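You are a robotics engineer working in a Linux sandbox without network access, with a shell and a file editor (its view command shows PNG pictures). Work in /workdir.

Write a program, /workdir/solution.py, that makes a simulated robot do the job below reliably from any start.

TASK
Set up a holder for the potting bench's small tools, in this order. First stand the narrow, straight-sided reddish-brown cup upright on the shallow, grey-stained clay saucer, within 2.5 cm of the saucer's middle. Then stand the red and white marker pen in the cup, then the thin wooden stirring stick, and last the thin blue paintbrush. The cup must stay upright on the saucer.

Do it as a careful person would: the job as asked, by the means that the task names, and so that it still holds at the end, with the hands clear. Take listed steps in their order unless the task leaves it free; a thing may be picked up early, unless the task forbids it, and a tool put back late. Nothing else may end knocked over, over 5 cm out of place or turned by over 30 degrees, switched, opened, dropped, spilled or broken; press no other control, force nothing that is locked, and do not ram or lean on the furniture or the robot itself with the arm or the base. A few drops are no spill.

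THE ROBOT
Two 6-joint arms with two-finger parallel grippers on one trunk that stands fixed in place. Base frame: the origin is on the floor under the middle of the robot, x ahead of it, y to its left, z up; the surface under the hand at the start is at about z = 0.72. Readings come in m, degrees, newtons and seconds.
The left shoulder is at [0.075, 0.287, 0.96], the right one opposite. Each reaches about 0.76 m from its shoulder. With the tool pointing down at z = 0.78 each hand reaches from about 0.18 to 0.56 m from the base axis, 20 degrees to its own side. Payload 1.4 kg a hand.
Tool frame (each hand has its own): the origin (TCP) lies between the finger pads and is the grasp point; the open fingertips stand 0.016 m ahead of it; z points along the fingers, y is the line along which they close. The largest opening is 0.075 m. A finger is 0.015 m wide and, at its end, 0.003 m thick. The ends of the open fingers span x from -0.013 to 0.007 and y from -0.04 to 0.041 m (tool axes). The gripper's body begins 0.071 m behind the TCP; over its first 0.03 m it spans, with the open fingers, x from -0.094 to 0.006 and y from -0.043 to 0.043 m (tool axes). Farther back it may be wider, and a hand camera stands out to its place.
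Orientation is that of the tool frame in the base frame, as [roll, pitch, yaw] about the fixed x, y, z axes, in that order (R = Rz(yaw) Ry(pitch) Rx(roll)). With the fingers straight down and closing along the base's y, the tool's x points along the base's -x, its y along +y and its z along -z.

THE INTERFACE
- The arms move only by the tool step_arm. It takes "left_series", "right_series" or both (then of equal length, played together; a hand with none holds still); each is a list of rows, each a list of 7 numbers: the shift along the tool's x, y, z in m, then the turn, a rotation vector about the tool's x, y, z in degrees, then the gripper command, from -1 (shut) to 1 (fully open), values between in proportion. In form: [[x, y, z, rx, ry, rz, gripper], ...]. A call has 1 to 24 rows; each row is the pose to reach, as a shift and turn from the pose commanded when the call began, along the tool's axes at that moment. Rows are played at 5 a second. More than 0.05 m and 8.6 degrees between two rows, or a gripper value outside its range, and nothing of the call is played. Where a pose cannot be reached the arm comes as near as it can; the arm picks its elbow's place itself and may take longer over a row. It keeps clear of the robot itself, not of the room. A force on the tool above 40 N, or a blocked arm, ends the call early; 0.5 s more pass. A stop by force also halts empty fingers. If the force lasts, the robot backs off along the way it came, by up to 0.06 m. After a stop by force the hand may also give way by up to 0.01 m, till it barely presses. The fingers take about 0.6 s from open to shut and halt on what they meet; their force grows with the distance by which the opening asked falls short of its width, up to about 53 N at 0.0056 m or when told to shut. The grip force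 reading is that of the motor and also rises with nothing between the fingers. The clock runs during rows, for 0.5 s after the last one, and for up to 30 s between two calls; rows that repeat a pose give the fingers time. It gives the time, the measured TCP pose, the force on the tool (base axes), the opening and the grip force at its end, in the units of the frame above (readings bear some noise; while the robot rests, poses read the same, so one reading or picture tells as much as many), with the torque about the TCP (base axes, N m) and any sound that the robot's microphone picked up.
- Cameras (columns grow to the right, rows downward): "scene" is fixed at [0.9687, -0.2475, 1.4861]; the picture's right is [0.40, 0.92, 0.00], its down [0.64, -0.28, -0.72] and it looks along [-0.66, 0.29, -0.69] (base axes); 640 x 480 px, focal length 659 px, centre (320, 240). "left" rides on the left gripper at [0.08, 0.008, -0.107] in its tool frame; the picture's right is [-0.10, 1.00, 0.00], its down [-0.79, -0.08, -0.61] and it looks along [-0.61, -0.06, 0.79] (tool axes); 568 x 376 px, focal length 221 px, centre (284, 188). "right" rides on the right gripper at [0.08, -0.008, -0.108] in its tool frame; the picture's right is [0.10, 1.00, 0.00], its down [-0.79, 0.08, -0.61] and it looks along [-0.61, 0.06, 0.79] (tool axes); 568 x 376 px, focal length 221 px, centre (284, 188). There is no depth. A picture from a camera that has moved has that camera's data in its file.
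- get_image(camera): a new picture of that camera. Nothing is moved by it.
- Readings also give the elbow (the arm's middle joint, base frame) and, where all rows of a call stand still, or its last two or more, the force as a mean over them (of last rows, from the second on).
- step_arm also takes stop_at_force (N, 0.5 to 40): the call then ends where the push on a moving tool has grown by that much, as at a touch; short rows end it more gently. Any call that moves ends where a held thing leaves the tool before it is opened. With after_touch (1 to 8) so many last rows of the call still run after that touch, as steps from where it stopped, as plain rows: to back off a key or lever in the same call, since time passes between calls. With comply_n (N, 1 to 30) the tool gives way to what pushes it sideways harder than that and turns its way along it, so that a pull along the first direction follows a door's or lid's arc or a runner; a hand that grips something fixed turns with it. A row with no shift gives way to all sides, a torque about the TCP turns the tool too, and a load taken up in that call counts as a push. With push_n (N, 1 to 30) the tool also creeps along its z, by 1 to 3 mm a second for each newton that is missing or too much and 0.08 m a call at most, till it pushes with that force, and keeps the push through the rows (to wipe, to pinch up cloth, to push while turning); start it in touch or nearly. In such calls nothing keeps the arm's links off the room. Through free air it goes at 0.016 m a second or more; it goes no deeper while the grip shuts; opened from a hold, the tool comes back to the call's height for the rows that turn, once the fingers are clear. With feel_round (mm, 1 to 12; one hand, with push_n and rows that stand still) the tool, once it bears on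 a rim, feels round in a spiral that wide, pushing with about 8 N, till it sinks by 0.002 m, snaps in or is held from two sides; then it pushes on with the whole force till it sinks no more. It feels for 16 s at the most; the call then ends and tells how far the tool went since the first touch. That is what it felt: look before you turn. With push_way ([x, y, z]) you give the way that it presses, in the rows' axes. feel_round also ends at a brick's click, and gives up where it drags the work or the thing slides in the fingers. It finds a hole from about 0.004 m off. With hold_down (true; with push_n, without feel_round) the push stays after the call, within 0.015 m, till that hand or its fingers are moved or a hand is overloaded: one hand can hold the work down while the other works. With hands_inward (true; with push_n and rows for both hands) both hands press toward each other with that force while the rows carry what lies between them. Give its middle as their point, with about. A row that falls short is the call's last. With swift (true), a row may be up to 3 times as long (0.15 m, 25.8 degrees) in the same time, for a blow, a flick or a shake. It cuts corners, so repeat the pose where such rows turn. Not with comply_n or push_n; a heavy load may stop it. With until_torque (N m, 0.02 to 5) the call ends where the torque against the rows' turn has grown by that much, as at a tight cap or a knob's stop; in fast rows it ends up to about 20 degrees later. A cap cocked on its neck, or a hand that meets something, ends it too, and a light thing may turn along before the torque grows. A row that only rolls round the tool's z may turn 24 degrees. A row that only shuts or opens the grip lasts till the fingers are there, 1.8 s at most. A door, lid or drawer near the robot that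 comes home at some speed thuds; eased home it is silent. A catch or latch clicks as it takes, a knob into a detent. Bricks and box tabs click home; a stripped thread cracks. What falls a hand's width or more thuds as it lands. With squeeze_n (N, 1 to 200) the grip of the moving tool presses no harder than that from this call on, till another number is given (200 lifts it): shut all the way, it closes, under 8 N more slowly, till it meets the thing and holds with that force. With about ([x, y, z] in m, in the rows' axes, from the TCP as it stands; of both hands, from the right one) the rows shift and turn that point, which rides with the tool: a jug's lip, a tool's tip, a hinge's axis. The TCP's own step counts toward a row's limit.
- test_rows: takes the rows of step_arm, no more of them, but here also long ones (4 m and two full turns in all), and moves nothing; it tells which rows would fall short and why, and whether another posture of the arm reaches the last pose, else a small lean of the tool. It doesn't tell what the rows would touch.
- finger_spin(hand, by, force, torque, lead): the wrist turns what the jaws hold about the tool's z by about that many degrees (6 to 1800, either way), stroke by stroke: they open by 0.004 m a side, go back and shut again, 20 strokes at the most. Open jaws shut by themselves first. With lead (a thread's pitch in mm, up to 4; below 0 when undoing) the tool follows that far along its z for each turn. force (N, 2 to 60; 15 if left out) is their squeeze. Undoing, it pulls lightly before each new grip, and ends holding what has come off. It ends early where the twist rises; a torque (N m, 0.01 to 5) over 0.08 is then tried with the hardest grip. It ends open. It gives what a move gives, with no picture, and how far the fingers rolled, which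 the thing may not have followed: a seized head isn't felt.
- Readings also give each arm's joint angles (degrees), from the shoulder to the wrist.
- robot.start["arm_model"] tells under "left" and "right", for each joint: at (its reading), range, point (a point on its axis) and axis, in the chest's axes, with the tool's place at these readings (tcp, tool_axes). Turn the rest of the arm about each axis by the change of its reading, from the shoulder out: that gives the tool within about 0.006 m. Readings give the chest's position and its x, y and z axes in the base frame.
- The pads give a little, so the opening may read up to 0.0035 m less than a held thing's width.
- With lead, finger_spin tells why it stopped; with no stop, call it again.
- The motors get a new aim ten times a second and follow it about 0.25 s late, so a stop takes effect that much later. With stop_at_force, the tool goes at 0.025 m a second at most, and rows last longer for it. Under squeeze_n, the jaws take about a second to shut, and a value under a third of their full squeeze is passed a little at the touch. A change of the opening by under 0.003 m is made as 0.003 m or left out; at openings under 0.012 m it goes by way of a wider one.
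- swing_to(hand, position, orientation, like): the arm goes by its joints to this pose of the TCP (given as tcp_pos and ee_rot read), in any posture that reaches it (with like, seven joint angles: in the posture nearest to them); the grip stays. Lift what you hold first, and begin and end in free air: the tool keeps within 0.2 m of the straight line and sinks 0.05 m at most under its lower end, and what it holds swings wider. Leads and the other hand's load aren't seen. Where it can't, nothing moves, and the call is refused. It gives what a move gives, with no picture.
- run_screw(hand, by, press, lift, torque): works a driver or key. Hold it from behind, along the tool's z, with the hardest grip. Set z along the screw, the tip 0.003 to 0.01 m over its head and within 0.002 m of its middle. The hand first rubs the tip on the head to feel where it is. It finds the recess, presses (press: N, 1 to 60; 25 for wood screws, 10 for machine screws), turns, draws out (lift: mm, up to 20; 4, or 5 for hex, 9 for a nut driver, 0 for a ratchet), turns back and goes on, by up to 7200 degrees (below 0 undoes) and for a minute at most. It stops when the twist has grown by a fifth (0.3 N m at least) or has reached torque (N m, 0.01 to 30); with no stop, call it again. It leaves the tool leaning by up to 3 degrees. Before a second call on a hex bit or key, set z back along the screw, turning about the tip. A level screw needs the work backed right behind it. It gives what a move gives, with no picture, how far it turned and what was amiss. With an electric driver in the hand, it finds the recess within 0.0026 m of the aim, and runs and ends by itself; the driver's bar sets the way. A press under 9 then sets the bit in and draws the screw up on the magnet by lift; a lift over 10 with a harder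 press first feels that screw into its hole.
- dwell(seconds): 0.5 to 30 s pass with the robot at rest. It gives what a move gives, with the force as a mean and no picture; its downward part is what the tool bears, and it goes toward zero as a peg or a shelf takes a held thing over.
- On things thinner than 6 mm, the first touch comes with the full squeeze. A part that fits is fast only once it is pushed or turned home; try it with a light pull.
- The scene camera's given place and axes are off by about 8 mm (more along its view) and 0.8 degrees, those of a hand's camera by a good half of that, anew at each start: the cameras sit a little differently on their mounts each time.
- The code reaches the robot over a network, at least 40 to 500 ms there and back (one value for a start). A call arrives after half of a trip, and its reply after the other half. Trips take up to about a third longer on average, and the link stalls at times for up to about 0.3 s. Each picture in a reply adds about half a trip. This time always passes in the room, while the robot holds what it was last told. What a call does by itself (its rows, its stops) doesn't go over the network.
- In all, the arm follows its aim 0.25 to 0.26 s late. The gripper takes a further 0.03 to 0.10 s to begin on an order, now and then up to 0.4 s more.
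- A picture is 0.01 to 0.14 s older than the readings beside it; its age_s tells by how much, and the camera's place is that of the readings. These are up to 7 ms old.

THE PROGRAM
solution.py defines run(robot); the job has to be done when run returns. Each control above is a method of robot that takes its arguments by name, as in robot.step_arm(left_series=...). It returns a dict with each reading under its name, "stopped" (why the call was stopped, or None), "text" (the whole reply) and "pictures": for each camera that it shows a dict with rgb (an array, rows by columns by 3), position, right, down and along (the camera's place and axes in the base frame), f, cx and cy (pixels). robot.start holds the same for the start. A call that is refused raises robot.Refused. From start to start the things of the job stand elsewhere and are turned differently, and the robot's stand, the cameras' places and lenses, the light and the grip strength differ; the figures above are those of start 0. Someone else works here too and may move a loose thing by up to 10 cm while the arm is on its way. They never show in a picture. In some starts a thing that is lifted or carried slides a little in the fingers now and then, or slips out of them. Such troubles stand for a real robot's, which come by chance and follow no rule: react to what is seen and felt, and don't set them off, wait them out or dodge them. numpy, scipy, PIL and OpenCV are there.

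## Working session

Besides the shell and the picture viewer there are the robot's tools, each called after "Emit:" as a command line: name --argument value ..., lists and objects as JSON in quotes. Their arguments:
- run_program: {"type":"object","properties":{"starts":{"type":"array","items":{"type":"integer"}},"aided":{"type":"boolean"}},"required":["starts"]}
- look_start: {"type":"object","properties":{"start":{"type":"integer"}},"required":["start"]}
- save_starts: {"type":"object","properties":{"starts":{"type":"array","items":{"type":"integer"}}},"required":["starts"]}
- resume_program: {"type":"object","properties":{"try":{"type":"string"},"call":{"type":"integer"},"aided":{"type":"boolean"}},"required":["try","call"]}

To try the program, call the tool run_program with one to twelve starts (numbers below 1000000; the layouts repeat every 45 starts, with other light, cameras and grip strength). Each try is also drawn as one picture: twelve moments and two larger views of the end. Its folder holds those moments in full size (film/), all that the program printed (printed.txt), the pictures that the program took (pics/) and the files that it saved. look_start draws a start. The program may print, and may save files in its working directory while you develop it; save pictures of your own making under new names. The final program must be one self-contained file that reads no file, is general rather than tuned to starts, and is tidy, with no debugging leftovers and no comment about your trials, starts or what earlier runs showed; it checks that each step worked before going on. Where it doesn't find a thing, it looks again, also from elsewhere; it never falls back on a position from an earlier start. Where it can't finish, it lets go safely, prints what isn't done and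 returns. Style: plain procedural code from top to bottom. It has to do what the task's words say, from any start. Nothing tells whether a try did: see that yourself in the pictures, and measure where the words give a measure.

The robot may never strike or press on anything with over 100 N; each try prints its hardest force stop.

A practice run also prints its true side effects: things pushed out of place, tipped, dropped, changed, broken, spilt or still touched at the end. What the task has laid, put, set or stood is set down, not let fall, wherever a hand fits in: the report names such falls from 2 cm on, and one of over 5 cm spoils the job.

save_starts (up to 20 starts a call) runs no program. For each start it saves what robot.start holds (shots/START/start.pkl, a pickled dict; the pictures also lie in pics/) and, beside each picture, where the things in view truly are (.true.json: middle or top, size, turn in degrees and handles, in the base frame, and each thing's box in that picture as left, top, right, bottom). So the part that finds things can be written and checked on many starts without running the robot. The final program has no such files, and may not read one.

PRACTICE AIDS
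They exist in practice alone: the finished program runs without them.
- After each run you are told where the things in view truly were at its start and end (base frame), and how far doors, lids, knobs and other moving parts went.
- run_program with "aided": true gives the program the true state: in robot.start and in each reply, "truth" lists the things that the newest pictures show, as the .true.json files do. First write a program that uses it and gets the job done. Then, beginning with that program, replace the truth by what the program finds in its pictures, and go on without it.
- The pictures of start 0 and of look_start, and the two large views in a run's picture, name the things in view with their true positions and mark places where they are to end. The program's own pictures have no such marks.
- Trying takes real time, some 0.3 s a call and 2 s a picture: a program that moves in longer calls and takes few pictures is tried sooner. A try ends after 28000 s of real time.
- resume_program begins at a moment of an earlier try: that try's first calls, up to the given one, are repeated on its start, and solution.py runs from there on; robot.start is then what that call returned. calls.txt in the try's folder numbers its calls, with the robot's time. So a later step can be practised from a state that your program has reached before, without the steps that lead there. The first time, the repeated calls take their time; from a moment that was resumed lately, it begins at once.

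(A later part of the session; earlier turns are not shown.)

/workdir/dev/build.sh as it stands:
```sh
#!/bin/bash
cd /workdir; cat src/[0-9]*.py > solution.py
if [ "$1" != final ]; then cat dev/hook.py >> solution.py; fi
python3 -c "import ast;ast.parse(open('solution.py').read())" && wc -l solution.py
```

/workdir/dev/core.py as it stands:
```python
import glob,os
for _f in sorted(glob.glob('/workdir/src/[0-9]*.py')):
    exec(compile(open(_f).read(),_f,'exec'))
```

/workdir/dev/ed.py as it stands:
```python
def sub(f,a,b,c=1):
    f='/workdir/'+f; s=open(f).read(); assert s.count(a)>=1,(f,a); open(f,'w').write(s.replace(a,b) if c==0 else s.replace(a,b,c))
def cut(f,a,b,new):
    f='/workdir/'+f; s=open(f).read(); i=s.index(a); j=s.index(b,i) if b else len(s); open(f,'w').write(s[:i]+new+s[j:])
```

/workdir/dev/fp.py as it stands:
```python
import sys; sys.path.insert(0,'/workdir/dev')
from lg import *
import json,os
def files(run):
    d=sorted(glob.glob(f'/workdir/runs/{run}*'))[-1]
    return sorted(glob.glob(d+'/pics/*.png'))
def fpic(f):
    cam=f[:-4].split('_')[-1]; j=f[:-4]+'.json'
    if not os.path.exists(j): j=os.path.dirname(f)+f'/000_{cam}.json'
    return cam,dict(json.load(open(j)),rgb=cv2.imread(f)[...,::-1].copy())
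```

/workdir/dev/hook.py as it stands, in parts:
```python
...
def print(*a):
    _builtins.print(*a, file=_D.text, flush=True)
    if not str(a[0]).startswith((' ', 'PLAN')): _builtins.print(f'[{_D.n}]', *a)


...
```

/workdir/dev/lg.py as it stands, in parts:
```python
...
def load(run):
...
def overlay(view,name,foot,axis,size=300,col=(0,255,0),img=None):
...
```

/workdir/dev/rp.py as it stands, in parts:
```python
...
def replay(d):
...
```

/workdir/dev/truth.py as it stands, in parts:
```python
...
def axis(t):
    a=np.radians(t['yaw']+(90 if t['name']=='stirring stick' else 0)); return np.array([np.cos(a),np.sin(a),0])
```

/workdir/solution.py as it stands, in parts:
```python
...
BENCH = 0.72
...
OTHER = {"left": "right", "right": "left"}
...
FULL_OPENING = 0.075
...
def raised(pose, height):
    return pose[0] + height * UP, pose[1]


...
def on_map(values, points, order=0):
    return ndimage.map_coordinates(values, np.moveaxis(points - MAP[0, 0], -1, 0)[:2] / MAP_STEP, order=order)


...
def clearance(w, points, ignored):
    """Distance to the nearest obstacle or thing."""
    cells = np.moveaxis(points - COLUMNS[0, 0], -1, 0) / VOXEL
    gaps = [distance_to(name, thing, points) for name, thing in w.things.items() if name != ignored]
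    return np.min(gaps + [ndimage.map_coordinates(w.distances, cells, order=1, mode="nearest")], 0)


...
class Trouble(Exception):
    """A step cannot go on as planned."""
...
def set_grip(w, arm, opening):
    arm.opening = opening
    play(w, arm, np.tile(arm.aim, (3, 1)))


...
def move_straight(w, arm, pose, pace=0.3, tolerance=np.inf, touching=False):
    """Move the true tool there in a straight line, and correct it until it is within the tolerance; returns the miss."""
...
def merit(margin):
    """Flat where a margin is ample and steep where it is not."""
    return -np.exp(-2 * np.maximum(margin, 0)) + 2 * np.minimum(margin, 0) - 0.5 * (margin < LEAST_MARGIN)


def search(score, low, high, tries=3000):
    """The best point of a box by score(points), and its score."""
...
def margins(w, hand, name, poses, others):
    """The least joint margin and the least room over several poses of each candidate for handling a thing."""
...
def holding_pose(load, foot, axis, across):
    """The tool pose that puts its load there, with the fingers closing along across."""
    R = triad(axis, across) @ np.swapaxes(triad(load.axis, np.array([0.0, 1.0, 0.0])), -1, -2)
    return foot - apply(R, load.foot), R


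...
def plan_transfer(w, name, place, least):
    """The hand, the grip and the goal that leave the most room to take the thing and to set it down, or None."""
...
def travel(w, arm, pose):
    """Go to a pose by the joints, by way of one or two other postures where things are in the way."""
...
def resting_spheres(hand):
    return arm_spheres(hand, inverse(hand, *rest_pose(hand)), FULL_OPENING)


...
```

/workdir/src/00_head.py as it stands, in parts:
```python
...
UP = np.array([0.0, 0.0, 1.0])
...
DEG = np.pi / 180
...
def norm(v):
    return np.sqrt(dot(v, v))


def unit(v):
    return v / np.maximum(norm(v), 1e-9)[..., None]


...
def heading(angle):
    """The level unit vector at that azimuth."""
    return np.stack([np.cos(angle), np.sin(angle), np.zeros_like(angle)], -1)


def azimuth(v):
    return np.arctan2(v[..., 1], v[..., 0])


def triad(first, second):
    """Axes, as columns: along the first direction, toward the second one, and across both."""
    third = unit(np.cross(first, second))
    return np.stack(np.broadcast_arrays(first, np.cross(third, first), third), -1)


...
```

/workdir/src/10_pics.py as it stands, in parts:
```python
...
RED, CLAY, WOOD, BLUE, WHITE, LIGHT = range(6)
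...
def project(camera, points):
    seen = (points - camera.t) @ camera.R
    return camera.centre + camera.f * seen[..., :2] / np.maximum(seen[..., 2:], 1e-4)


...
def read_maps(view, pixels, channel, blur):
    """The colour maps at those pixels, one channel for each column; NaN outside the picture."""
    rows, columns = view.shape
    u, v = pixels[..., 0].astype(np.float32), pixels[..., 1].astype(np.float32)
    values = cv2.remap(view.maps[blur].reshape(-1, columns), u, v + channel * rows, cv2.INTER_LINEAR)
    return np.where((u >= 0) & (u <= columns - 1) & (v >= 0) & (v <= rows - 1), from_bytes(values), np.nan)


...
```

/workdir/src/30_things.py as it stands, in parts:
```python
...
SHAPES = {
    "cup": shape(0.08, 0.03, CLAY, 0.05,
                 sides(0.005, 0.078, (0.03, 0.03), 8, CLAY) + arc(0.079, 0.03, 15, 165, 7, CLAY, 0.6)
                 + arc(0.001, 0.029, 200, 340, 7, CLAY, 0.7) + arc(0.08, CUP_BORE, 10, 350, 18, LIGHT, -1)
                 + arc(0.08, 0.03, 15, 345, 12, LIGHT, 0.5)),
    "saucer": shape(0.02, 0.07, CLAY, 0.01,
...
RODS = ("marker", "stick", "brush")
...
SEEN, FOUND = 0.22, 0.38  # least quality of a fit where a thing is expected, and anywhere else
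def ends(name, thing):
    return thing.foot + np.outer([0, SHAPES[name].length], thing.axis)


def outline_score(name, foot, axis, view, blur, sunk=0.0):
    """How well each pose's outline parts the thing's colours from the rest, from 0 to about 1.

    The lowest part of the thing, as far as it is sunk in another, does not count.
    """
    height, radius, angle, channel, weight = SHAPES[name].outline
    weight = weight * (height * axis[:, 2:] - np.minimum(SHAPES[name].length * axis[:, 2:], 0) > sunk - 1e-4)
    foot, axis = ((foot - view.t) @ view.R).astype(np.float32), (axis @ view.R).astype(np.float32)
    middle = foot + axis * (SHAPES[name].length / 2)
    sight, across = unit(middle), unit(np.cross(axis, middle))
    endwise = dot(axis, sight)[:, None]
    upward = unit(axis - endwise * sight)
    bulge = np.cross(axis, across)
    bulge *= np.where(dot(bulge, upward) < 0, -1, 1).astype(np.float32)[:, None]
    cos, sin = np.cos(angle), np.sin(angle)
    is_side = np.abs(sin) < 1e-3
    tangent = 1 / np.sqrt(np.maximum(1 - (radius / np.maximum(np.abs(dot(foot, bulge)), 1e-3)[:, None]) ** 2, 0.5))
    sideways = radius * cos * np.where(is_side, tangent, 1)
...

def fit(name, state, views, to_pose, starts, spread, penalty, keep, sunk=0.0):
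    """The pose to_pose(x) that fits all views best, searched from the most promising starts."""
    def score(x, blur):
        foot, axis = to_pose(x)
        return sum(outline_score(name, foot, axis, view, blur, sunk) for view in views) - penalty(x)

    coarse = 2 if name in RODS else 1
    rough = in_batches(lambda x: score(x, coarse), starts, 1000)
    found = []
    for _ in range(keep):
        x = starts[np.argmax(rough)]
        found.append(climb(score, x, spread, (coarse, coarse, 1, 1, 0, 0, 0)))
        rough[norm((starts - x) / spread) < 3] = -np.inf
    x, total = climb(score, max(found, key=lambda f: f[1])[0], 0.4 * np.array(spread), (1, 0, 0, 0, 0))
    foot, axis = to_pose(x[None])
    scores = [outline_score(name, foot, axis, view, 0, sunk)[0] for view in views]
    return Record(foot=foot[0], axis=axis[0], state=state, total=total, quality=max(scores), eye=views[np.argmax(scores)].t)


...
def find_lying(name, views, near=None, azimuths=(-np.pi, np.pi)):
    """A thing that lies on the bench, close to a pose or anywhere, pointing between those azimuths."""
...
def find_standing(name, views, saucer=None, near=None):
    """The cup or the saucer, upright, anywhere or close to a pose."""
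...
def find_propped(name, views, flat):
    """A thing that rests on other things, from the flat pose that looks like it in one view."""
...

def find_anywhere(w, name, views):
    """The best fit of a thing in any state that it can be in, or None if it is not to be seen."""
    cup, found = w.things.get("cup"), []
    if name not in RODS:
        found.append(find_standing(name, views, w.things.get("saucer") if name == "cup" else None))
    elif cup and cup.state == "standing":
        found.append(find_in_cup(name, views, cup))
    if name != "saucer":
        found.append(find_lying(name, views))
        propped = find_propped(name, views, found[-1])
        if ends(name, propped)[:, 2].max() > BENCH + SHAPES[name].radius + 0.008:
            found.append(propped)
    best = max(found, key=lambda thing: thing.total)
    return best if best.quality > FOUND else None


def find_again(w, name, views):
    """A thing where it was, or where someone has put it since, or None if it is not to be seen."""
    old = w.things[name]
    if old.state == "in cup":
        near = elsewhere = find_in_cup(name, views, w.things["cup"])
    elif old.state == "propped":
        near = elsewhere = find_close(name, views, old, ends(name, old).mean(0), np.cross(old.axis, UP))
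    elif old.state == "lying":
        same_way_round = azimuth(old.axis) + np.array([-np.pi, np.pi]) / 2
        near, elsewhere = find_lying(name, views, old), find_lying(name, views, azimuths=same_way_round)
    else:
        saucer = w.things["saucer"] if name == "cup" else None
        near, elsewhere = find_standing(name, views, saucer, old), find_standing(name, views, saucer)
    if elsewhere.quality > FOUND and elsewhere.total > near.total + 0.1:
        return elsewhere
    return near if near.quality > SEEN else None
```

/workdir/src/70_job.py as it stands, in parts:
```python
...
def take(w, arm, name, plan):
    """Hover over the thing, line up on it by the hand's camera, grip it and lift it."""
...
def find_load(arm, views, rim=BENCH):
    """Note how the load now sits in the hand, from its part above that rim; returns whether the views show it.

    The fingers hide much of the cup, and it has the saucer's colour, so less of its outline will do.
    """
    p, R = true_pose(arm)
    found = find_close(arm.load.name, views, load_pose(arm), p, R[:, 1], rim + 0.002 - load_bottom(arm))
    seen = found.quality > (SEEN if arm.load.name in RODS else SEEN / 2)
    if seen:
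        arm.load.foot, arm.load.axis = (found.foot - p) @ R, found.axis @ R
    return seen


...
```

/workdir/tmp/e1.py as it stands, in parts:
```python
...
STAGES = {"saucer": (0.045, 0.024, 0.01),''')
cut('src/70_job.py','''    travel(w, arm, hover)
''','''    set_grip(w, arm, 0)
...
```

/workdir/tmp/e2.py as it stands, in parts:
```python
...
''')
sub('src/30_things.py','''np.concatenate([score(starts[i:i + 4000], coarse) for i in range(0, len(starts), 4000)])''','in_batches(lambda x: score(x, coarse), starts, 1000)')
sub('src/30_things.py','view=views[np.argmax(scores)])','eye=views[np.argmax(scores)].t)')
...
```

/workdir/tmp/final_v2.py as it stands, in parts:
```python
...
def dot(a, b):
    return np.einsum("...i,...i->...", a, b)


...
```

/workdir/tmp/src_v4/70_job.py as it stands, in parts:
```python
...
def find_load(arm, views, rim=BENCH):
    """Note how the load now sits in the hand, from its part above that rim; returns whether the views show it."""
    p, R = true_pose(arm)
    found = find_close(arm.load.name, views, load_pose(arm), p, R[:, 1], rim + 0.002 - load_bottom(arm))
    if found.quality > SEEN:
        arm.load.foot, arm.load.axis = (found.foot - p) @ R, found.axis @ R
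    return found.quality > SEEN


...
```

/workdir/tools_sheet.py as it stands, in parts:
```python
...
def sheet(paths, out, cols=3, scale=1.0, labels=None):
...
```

View /workdir/tmp/a.png

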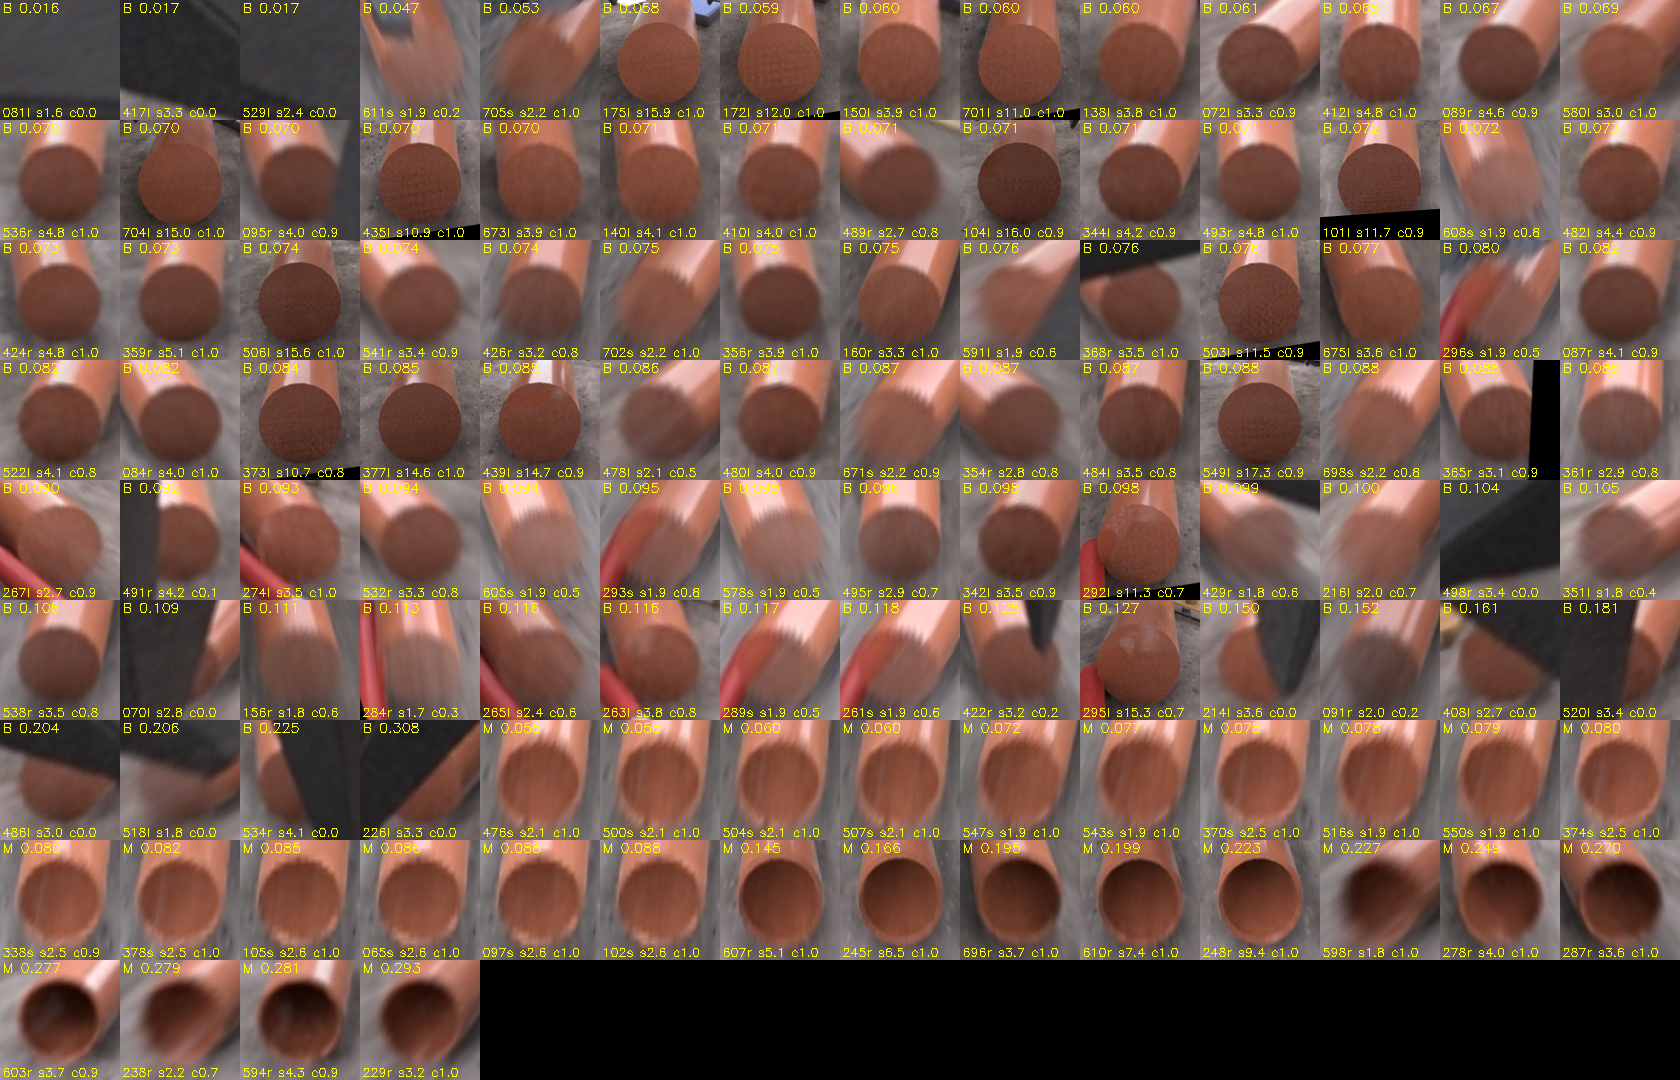

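```bash
cd /workdir && cat > dev/t_end3.py <<'E'
import sys; sys.path.insert(0,'/workdir/dev')
from rp import *
truth={1:0,2:0,3:1,4:0,5:0,6:0,7:0,8:0,9:1,10:0}
R={True:[],False:[]}
for k,m in truth.items():
    cup,views,more=pickle.load(open(f'/workdir/tmp/end_{k}.pkl','rb'))
    for v in views+more:
        for e,(end,way) in enumerate(zip(ends('cup',cup),(-1,1))):
            facing=way*cup.axis@unit(v.t-end); size=facing*v.f/norm(v.t-end)*0.012
            if size<1.5: continue
            feats=[]
            for toward in (UP,unit(v.t-end)):
                T=triad(cup.axis,toward)
                fan=heading(np.linspace(-50,50,7)*DEG)@T[:,[1,2,0]].T
                P=end+np.array([0.019,0.012,-0.012,-0.019,0.028,0.022])[:,None,None]*fan
                px=project(v,P)
                clay=read_maps(v,px,CLAY,0); L=read_maps(v,px,LIGHT,0)
                feats+=[L[2:4].mean()-L[:2].mean(),L[4].mean()-L[5].mean()]
            if not clay[:4].min()>0.3: continue
            R[e==m].append((v.tag,size,facing,*feats))
for m in R:
    A=np.array([r[1:] for r in R[m]]); print('mouth' if m else 'bottom',len(A)); print(np.percentile(A,[0,5,25,50,75,95,100],axis=0).T)
for r in R[True]: print(r[0],np.array(r[1:]))
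E
python3 dev/t_end3.py
```

```text
mouth 28
[[1.78 1.94 2.06 2.54 3.72 7.07 9.36]
 [0.27 0.27 0.28 0.36 0.45 0.67 0.73]
 [0.1  0.1  0.13 0.21 0.5  0.66 0.69]
 [0.32 0.33 0.43 0.45 0.81 1.22 1.27]
 [0.05 0.06 0.12 0.19 0.35 0.59 0.67]
 [0.28 0.28 0.42 0.45 0.71 1.13 1.2 ]]
bottom 71
[[ 1.76  1.89  2.52  3.6   4.77 15.46 17.25]
 [ 0.23  0.29  0.4   0.66  0.77  0.84  0.86]
 [-0.31 -0.22 -0.19 -0.17 -0.15 -0.13 -0.09]
 [  nan   nan   nan   nan   nan   nan   nan]
 [-0.32 -0.21 -0.17 -0.15 -0.13 -0.08 -0.05]
 [-0.13  0.07  0.15  0.39  0.53  0.64  0.66]]
065s [2.57 0.36 0.21 0.45 0.2  0.42]
097s [2.57 0.36 0.21 0.45 0.2  0.42]
102s [2.57 0.36 0.21 0.43 0.19 0.42]
105s [2.57 0.36 0.21 0.44 0.19 0.43]
229r [3.17 0.55 0.69 1.12 0.32 0.81]
238r [2.23 0.42 0.66 0.85 0.18 0.49]
245r [6.53 0.42 0.37 0.55 0.37 0.55]
248r [9.36 0.49 0.51 0.81 0.52 0.8 ]
278r [4.   0.59 0.61 1.11 0.56 1.04]
287r [3.59 0.54 0.62 1.18 0.4  0.99]
338s [2.51 0.35 0.16 0.45 0.15 0.45]
370s [2.51 0.35 0.16 0.44 0.15 0.44]
374s [2.51 0.35 0.15 0.43 0.15 0.42]
378s [2.51 0.35 0.16 0.43 0.15 0.44]
476s [2.06 0.28 0.13 0.42 0.13 0.47]
500s [2.06 0.28 0.12 0.43 0.11 0.46]
504s [2.06 0.28 0.12 0.41 0.11 0.44]
507s [2.06 0.28 0.13 0.41 0.12 0.43]
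516s [1.94 0.27 0.12 0.34 0.08 0.28]
543s [1.94 0.27 0.1  0.33 0.07 0.28]
547s [1.94 0.27 0.1  0.34 0.06 0.28]
550s [1.94 0.27 0.11 0.32 0.07 0.28]
594r [4.34 0.73 0.66 1.24 0.67 1.2 ]
598r [1.78 0.28 0.5  0.8  0.05 0.38]
603r [3.72 0.71 0.64 1.27 0.6  1.18]
607r [5.09 0.37 0.28 0.54 0.28 0.54]
610r [7.36 0.45 0.42 0.82 0.44 0.81]
696r [3.73 0.46 0.42 0.75 0.34 0.68]
```

```bash
cd /workdir && python3 - <<'E'
import sys; sys.path.insert(0,'dev')
from ed import *
sub('src/30_things.py','''def find_anywhere(w, name, views):''','''def is_reversed(cup, views):
    """Whether a tipped cup's foot is in fact its mouth: the mouth darkens toward the top, the flat bottom toward the bench."""
    fan = heading(np.linspace(-50, 50, 7) * DEG) @ triad(cup.axis, UP)[:, [1, 2, 0]].T
    probes, vote = np.multiply.outer([0.019, 0.012, -0.012, -0.019], fan), 0
    for view, (end, way) in product(views, zip(ends("cup", cup), (-1, 1))):
        facing, pixels = way * cup.axis @ unit(view.t - end), project(view, end + probes)
        if facing > 0.25 and read_maps(view, pixels, CLAY, 0).min() > 0.3:
            upper, lower = read_maps(view, pixels, LIGHT, 0).reshape(2, -1).mean(1)
            vote += way * facing * (lower - upper - 0.03)
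    return vote < 0


def find_anywhere(w, name, views):''')
sub('src/30_things.py','''    best = max(found, key=lambda thing: thing.total)
''','''    best = max(found, key=lambda thing: thing.total)
    if name == "cup" and best.state != "standing" and is_reversed(best, views):
        best.foot, best.axis = ends(name, best)[1], -best.axis
''')
E
cat > dev/t_end4.py <<'E'
import sys; sys.path.insert(0,'/workdir/dev')
from rp import *
truth={1:0,2:0,3:1,4:0,5:0,6:0,7:0,8:0,9:1,10:0}
ims=[];lab=[]
for k,m in truth.items():
    cup,views,more=pickle.load(open(f'/workdir/tmp/end_{k}.pkl','rb'))
    r=is_reversed(cup,views); print(k,'ok' if r==(m==0) else 'WRONG',end=' ')
    c0=ends('cup',cup).mean(0)
    for flip in (False,True):
        c=Record(**vars(cup))
        if flip: c.foot,c.axis=ends('cup',cup)[1],-cup.axis
        w=Record(things={'cup':c})
        print('| right' if flip==r else '| wrong',end=' ')
        for vs in (more[:2],more[2:]):
            f=find_again(w,'cup',vs)
            if f:
                print(((ends('cup',f).mean(0)-c0)@triad(cup.axis,UP)*1000)[[0,2]].round(0),f'{((azimuth(f.axis)-azimuth(c.axis))/DEG+180)%360-180:.0f}deg q{f.quality:.2f}',end=' ')
                if flip==r: ims.append(overlay(vs[0],'cup',f.foot,f.axis,250)); lab.append(vs[0].tag)
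            else: print('none',end=' ')
    print()
sheet(ims,'/workdir/tmp/a.png',7,1,lab)
E
python3 dev/t_end4.py; awk '$1>=484 && $1<=502' keep/018_start567/calls.txt | tr '\n' ';'
```

```text
1 ok | wrong [ 0. -0.] 0deg q0.32 [-0. -0.] 0deg q0.35 | right [1. 1.] -1deg q0.59 [1. 1.] -3deg q0.57 
2 ok | wrong [ 0. -0.] -2deg q0.32 [ 0. -1.] -0deg q0.26 | right [ 1. -1.] -0deg q0.25 none 
3 ok | right [-0.  1.] 1deg q0.44 [-0.  1.] 1deg q0.43 | wrong [1. 1.] 2deg q0.27 [1. 0.] -1deg q0.27 
4 ok | wrong [1. 1.] 0deg q0.27 [ 1. -0.] 1deg q0.23 | right [1. 1.] -1deg q0.23 none 
5 ok | wrong [-0.  0.] 0deg q0.35 [-0. -0.] 0deg q0.37 | right [1. 0.] -1deg q0.65 [1. 1.] -1deg q0.63 
6 ok | wrong [-1. -0.] -0deg q0.35 [-1. -0.] -0deg q0.32 | right [0. 0.] -1deg q0.54 [-1. -2.] 2deg q0.50 
7 ok | wrong [-1. -0.] 1deg q0.31 [-1. -0.] 0deg q0.33 | right [0. 1.] -1deg q0.63 [1. 0.] 0deg q0.60 
8 ok | wrong [-1. -0.] 2deg q0.39 [-0.  0.] -0deg q0.30 | right [2. 1.] -2deg q0.52 [1. 2.] -3deg q0.52 
9 ok | right [-0. -1.] -0deg q0.43 [-0.  1.] 2deg q0.45 | wrong [2. 1.] 2deg q0.27 [2. 1.] 2deg q0.25 
10 ok | wrong [1. 1.] -0deg q0.35 [1. 0.] -0deg q0.29 | right [3. 1.] -1deg q0.27 [ 3. -0.] -1deg q0.27 
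484 1439.1 s step_arm;485 1439.2 s get_image;486 1444.3 s step_arm;487 1444.4 s get_image;488 1448.5 s step_arm;489 1448.6 s get_image;490 1453.7 s step_arm;491 1453.8 s get_image;492 1457.5 s step_arm;493 1457.6 s get_image;494 1461.9 s step_arm;495 1465.4 s step_arm;496 1465.5 s get_image;497 1470.7 s step_arm;498 1474.6 s step_arm;499 1474.7 s get_image;500 1478.8 s step_arm;501 1479.1 s get_image;502 1484.2 s step_arm;
```

View /workdir/tmp/a.png

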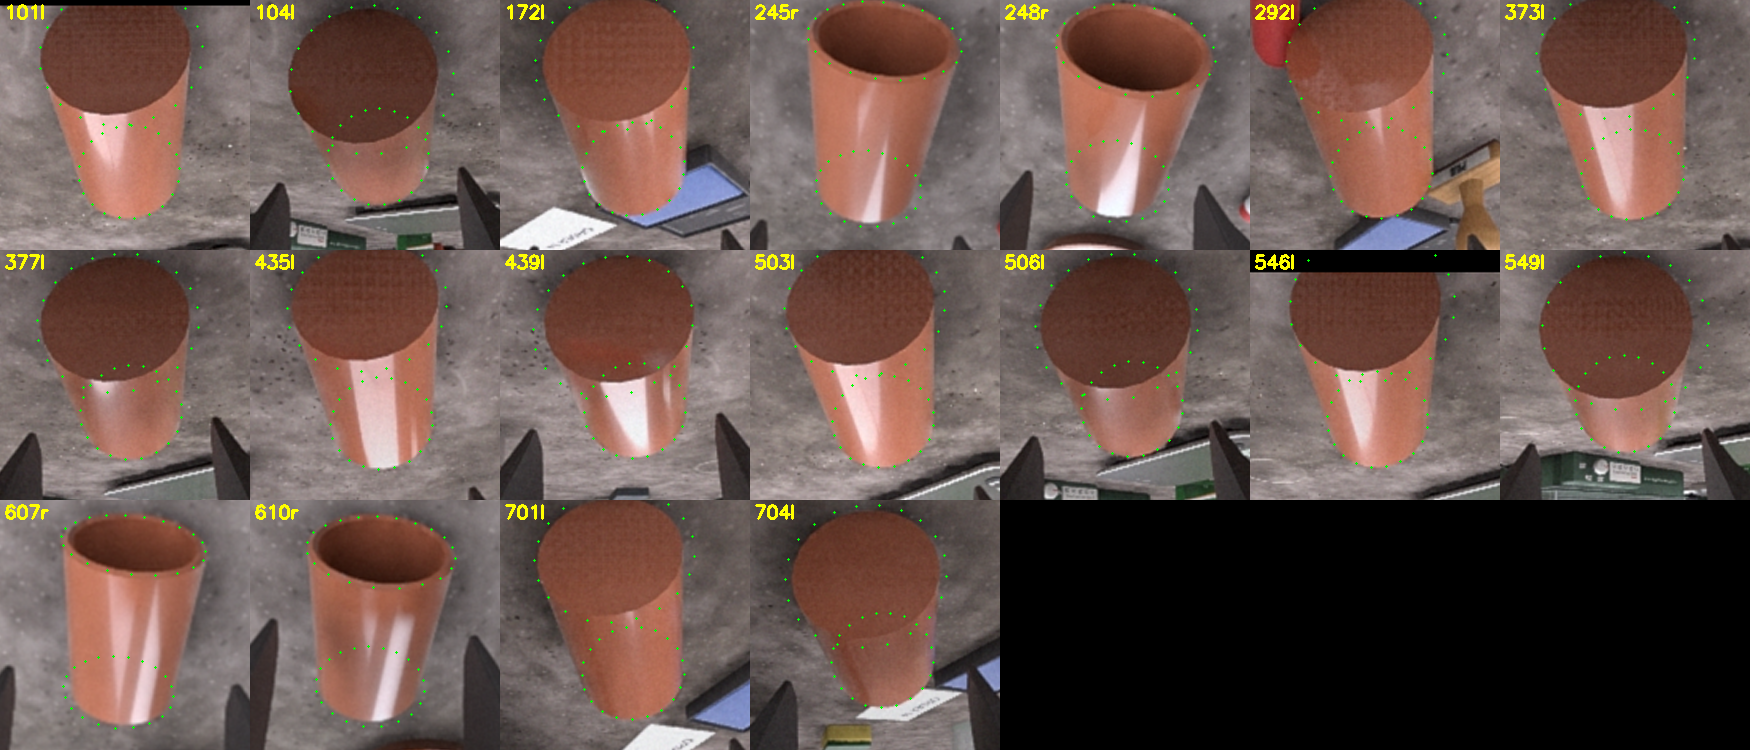

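```bash
cd /workdir && python3 - <<'E'
import sys; sys.path.insert(0,'dev')
from ed import *
sub('src/30_things.py','''    The lowest part of the thing, as far as it is sunk in another, does not count.
''','''    The lowest part of the thing, as far as it is sunk in another, does not count, nor does a rim that faces away.
''')
sub('src/30_things.py','''    middle = foot + axis * (SHAPES[name].length / 2)
''','''    weight = weight * ((channel != LIGHT) | (dot(foot, axis)[:, None] < -height))
    middle = foot + axis * (SHAPES[name].length / 2)
''')
E
python3 dev/t_end4.py
cat > dev/t_state.py <<'E'
import sys; sys.path.insert(0,'/workdir/dev')
from rp import *
cv2.setNumThreads(1)
src=open('/workdir/tmp/final_v2.py').read()
g=dict(vars(core)); exec(src[src.index('def outline_score('):src.index('def fit(')],g)
V={'old':g['outline_score'],'new':core.outline_score}
for d in sys.argv[1:]:
    for k,(w,views,rest) in enumerate(replay(d)):
        saucer=find_standing('saucer',views); s=f'{d[-3:]} {views[0].tag}'
        for n,f in V.items():
            core.outline_score=f
            a=find_standing('cup',views,saucer); b=find_lying('cup',views); c=find_propped('cup',views,b)
            s+=f' | {n} '+' '.join(f'{x.total:.1f}/{x.quality:.2f}' for x in (a,b,c))
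        print(s,'on saucer' if norm(a.foot-saucer.foot)<0.05 else '',flush=True)
E
export OMP_NUM_THREADS=1 OPENBLAS_NUM_THREADS=1
(python3 dev/t_state.py runs/017_start5{48,51,54,55} > tmp/r1.txt 2>&1 &) ; python3 dev/t_state.py runs/018_start5{57,60,71,73,74} > tmp/r2.txt 2>&1; sleep 10; cat tmp/r1.txt tmp/r2.txt
```

```text
1 ok | wrong [-2.  1.] 0deg q0.74 [-0. -0.] 1deg q0.66 | right [1. 1.] -2deg q0.57 [2. 2.] -3deg q0.57 
2 ok | wrong [ 0. -0.] -2deg q0.32 [ 0. -1.] -0deg q0.26 | right [2. 1.] -1deg q0.58 [ 0. -1.] 2deg q0.41 
3 ok | right [-0.  1.] 1deg q0.45 [-0.  1.] 1deg q0.43 | wrong [1. 2.] 2deg q0.50 [1. 2.] 2deg q0.46 
4 ok | wrong [1. 1.] 0deg q0.27 [ 1. -0.] 1deg q0.23 | right [1. 1.] -1deg q0.51 [ 2. -1.] 3deg q0.44 
5 ok | wrong [-0.  0.] 0deg q0.73 [-1.  0.] 0deg q0.72 | right [1. 1.] -3deg q0.61 [1. 1.] -2deg q0.59 
6 ok | wrong [-0. -0.] -0deg q0.65 [-1. -0.] 0deg q0.59 | right [ 1. -2.] 1deg q0.47 [-0. -2.] 2deg q0.49 
7 ok | wrong [-1.  0.] 0deg q0.71 [-3.  0.] -0deg q0.75 | right [0. 1.] -2deg q0.61 [1. 0.] 0deg q0.60 
8 ok | wrong [-2.  0.] 1deg q0.70 [-2. -1.] 3deg q0.62 | right [2. 1.] -2deg q0.52 [2. 2.] -3deg q0.51 
9 ok | right [-0. -1.] 0deg q0.59 [-0.  1.] 2deg q0.44 | wrong [2. 1.] 3deg q0.53 [2. 2.] 2deg q0.50 
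10 ok | wrong [1. 1.] -0deg q0.35 [1. 0.] -0deg q0.29 | right [3. 1.] -1deg q0.61 [ 3. -1.] 2deg q0.48 
548 006s | old 8.3/0.78 2.2/0.40 4.5/0.57 | new 8.3/0.78 3.2/0.61 7.3/0.80 
548 099s | old 6.7/0.70 2.2/0.45 5.4/0.63 | new 6.7/0.70 1.8/0.35 2.6/0.62 on saucer
548 148s | old 5.7/0.67 2.0/0.44 3.0/0.45 | new 5.7/0.67 1.9/0.36 1.7/0.40 on saucer
551 006s | old 5.9/0.74 1.7/0.34 2.4/0.61 | new 5.9/0.74 2.1/0.49 3.7/0.56 
551 168s | old 5.0/0.60 1.9/0.34 1.6/0.32 | new 5.0/0.60 2.5/0.33 2.2/0.34 on saucer
554 006s | old 6.4/0.77 2.5/0.71 4.7/0.68 | new 6.4/0.77 2.5/0.54 4.3/0.65 
554 133s | old 5.1/0.61 1.5/0.28 2.3/0.42 | new 5.1/0.61 1.9/0.27 1.6/0.27 on saucer
554 244s | old 4.3/0.56 1.4/0.27 2.9/0.53 | new 4.3/0.56 1.8/0.37 1.5/0.37 on saucer
555 006s | old 6.8/0.78 1.9/0.40 4.2/0.55 | new 6.8/0.78 2.7/0.59 5.4/0.66 
555 131s | old 5.5/0.63 2.2/0.29 3.7/0.48 | new 5.5/0.63 2.3/0.39 2.2/0.40 on saucer
555 210s | old 5.4/0.64 2.3/0.29 2.0/0.30 | new 5.4/0.64 2.4/0.39 2.1/0.39 on saucer
557 006s | old 6.7/0.81 1.6/0.38 2.7/0.44 | new 6.7/0.81 2.4/0.48 2.5/0.55 
557 214s | old 4.8/0.59 1.6/0.28 2.3/0.39 | new 4.8/0.58 1.9/0.35 1.7/0.32 on saucer
560 006s | old 8.6/0.80 2.9/0.42 5.1/0.59 | new 8.6/0.79 3.7/0.63 6.7/0.70 
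560 218s | old 5.1/0.53 2.2/0.32 2.0/0.31 | new 5.1/0.53 2.6/0.42 2.3/0.43 on saucer
571 006s | old 6.6/0.76 2.0/0.38 3.2/0.53 | new 6.6/0.76 2.4/0.57 4.1/0.71 
571 053s | old 7.3/0.73 2.3/0.39 5.4/0.62 | new 7.3/0.72 2.7/0.54 5.3/0.70 
573 006s | old 8.3/0.79 2.7/0.43 5.0/0.59 | new 8.3/0.79 3.7/0.67 7.2/0.86 
573 174s | old 3.8/0.64 1.8/0.42 2.9/0.51 | new 3.8/0.64 2.1/0.39 1.9/0.38 on saucer
574 006s | old 9.3/0.80 2.7/0.43 5.6/0.58 | new 9.3/0.80 3.8/0.71 9.2/0.87 
574 185s | old 5.5/0.60 2.2/0.38 3.8/0.42 | new 5.5/0.60 2.5/0.35 2.3/0.35 on saucer
574 221s | old 5.4/0.60 2.2/0.35 3.7/0.45 | new 5.4/0.60 2.2/0.35 2.1/0.36 on saucer
```

```bash
cd /workdir && python3 - <<'E'
import sys; sys.path.insert(0,'dev')
from ed import *
sub('src/30_things.py','''does not count, nor does a rim that faces away.''','''does not count.''')
sub('src/30_things.py','''    weight = weight * ((channel != LIGHT) | (dot(foot, axis)[:, None] < -height))
''','')
sub('src/30_things.py','''def find_again(w, name, views):''','''def is_seen(name, found):
    """Whether a fit is good enough where the thing is expected. A held or tipped cup may hide its mouth, so less will do."""
    return found.quality > (SEEN / 2 if name == "cup" and found.state != "standing" else SEEN)


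def find_again(w, name, views):''')
sub('src/30_things.py','''    return near if near.quality > SEEN else None''','''    return near if is_seen(name, near) else None''')
sub('src/70_job.py','''; returns whether the views show it.

    The fingers hide much of the cup, and it has the saucer's colour, so less of its outline will do.
    """''','''; returns whether the views show it."""''')
sub('src/70_job.py','''    seen = found.quality > (SEEN if arm.load.name in RODS else SEEN / 2)''','''    seen = is_seen(arm.load.name, found)''')
E
python3 dev/t_end4.py
cat > dev/scen2.py <<'E'


_S = Record(tipped=0)
_do_step, _is_reversed = do_step, is_reversed
ORDER = ("cup",) + RODS


def is_reversed(cup, views):
    fan = heading(np.linspace(-50, 50, 7) * DEG) @ triad(cup.axis, UP)[:, [1, 2, 0]].T
    probes, s = np.multiply.outer([0.019, 0.012, -0.012, -0.019], fan), {-1: [], 1: []}
    for view, (end, way) in product(views, zip(ends("cup", cup), (-1, 1))):
        facing, pixels = way * cup.axis @ unit(view.t - end), project(view, end + probes)
        if facing > 0.25 and read_maps(view, pixels, CLAY, 0).min() > 0.3:
            upper, lower = read_maps(view, pixels, LIGHT, 0).reshape(2, -1).mean(1)
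            s[way].append(f'{view.name[0]}{100 * (lower - upper):.0f}')
    r = _is_reversed(cup, views)
    m = -1 if r else 1
    print(f'ENDS {cup.state} q{cup.quality:.2f} rev={r} mouth az {azimuth(m * cup.axis) / DEG:.0f}:', *s[m], 'bottom:', *s[-m])
    return r


class _Done(Exception):
    pass


def do_step(w, name, least):
    if name == 'cup' and not _S.tipped:
        rng = np.random.default_rng(int(1e5 * abs(w.robot.start['left_tcp_pos'][0])))
        plan = plan_transfer(w, 'cup', 'saucer', 0.4)
        w.busy = plan.hand
        arm = w.arms[plan.hand]
        take(w, arm, 'cup', plan)
        _S.tipped = 1
        want = rng.uniform(-110, 110) * DEG
        others = resting_spheres(OTHER[arm.hand])
        def posed(y):
            axis = np.sin(50 * DEG) * heading(y[..., 3]) + np.cos(50 * DEG) * UP
            foot = np.concatenate([y[..., 1:3], BENCH + 0.04 + 0 * y[..., :1]], -1)
            return holding_pose(arm.load, foot, axis, heading(y[..., 0])), foot + 0.05 * heading(y[..., 3])
        def judge(y):
            pose, spot = posed(y)
            rooms = margins(w, arm.hand, 'cup', [pose, raised(pose, 0.08)], others)
            return (merit(rooms).sum(0) + merit(clearance(w, spot * [1, 1, 0] + BENCH * UP, 'cup') / 0.08) + merit(on_map(w.open_bench, spot, 1) / 0.08)
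                    + np.cos(y[:, 3] - want) - 3 * pose[1][:, 2, 1] ** 2)
        y = search(judge, [-4, 0.3, -0.4, -4], [4, 0.62, 0.4, 4])[0]
        pose = posed(y)[0]
        travel(w, arm, raised(pose, 0.04))
        move_straight(w, arm, pose)
        arm.load = None
        set_grip(w, arm, FULL_OPENING)
        move_straight(w, arm, raised(pose, 0.08), touching=True)
        raise Trouble(f'SCENARIO cup toppled toward {y[3] / DEG:.0f} (wanted {want / DEG:.0f}) at {(y[1:3] * 1000).round()}')
    if name != 'cup':
        raise _Done()
    _do_step(w, name, least)


_run2 = _run
def _run(robot):
    try:
        _run2(robot)
    except _Done:
        print('SCENARIO cup done')
E
dev/build.sh && cat dev/scen2.py >> solution.py && python3 -c "import ast;ast.parse(open('solution.py').read())"
```

```text
1 ok | wrong [ 0. -0.] 0deg q0.32 [-0. -0.] 0deg q0.35 | right [1. 1.] -1deg q0.59 [1. 1.] -3deg q0.57 
2 ok | wrong [ 0. -0.] -2deg q0.32 [ 0. -1.] -0deg q0.26 | right [ 1. -1.] -0deg q0.25 [ 2. -1.] 3deg q0.20 
3 ok | right [-0.  1.] 1deg q0.44 [-0.  1.] 1deg q0.43 | wrong [1. 1.] 2deg q0.27 [1. 0.] -1deg q0.27 
4 ok | wrong [1. 1.] 0deg q0.27 [ 1. -0.] 1deg q0.23 | right [1. 1.] -1deg q0.23 [2. 0.] 1deg q0.20 
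5 ok | wrong [-0.  0.] 0deg q0.35 [-0. -0.] 0deg q0.37 | right [1. 0.] -1deg q0.65 [1. 1.] -1deg q0.63 
6 ok | wrong [-1. -0.] -0deg q0.35 [-1. -0.] -0deg q0.32 | right [0. 0.] -1deg q0.54 [-1. -2.] 2deg q0.50 
7 ok | wrong [-1. -0.] 1deg q0.31 [-1. -0.] 0deg q0.33 | right [0. 1.] -1deg q0.63 [1. 0.] 0deg q0.60 
8 ok | wrong [-1. -0.] 2deg q0.39 [-0.  0.] -0deg q0.30 | right [2. 1.] -2deg q0.52 [1. 2.] -3deg q0.52 
9 ok | right [-0. -1.] -0deg q0.43 [-0.  1.] 2deg q0.45 | wrong [2. 1.] 2deg q0.27 [2. 1.] 2deg q0.25 
10 ok | wrong [1. 1.] -0deg q0.35 [1. 0.] -0deg q0.29 | right [3. 1.] -1deg q0.27 [ 3. -0.] -1deg q0.27 
1559 solution.py
```

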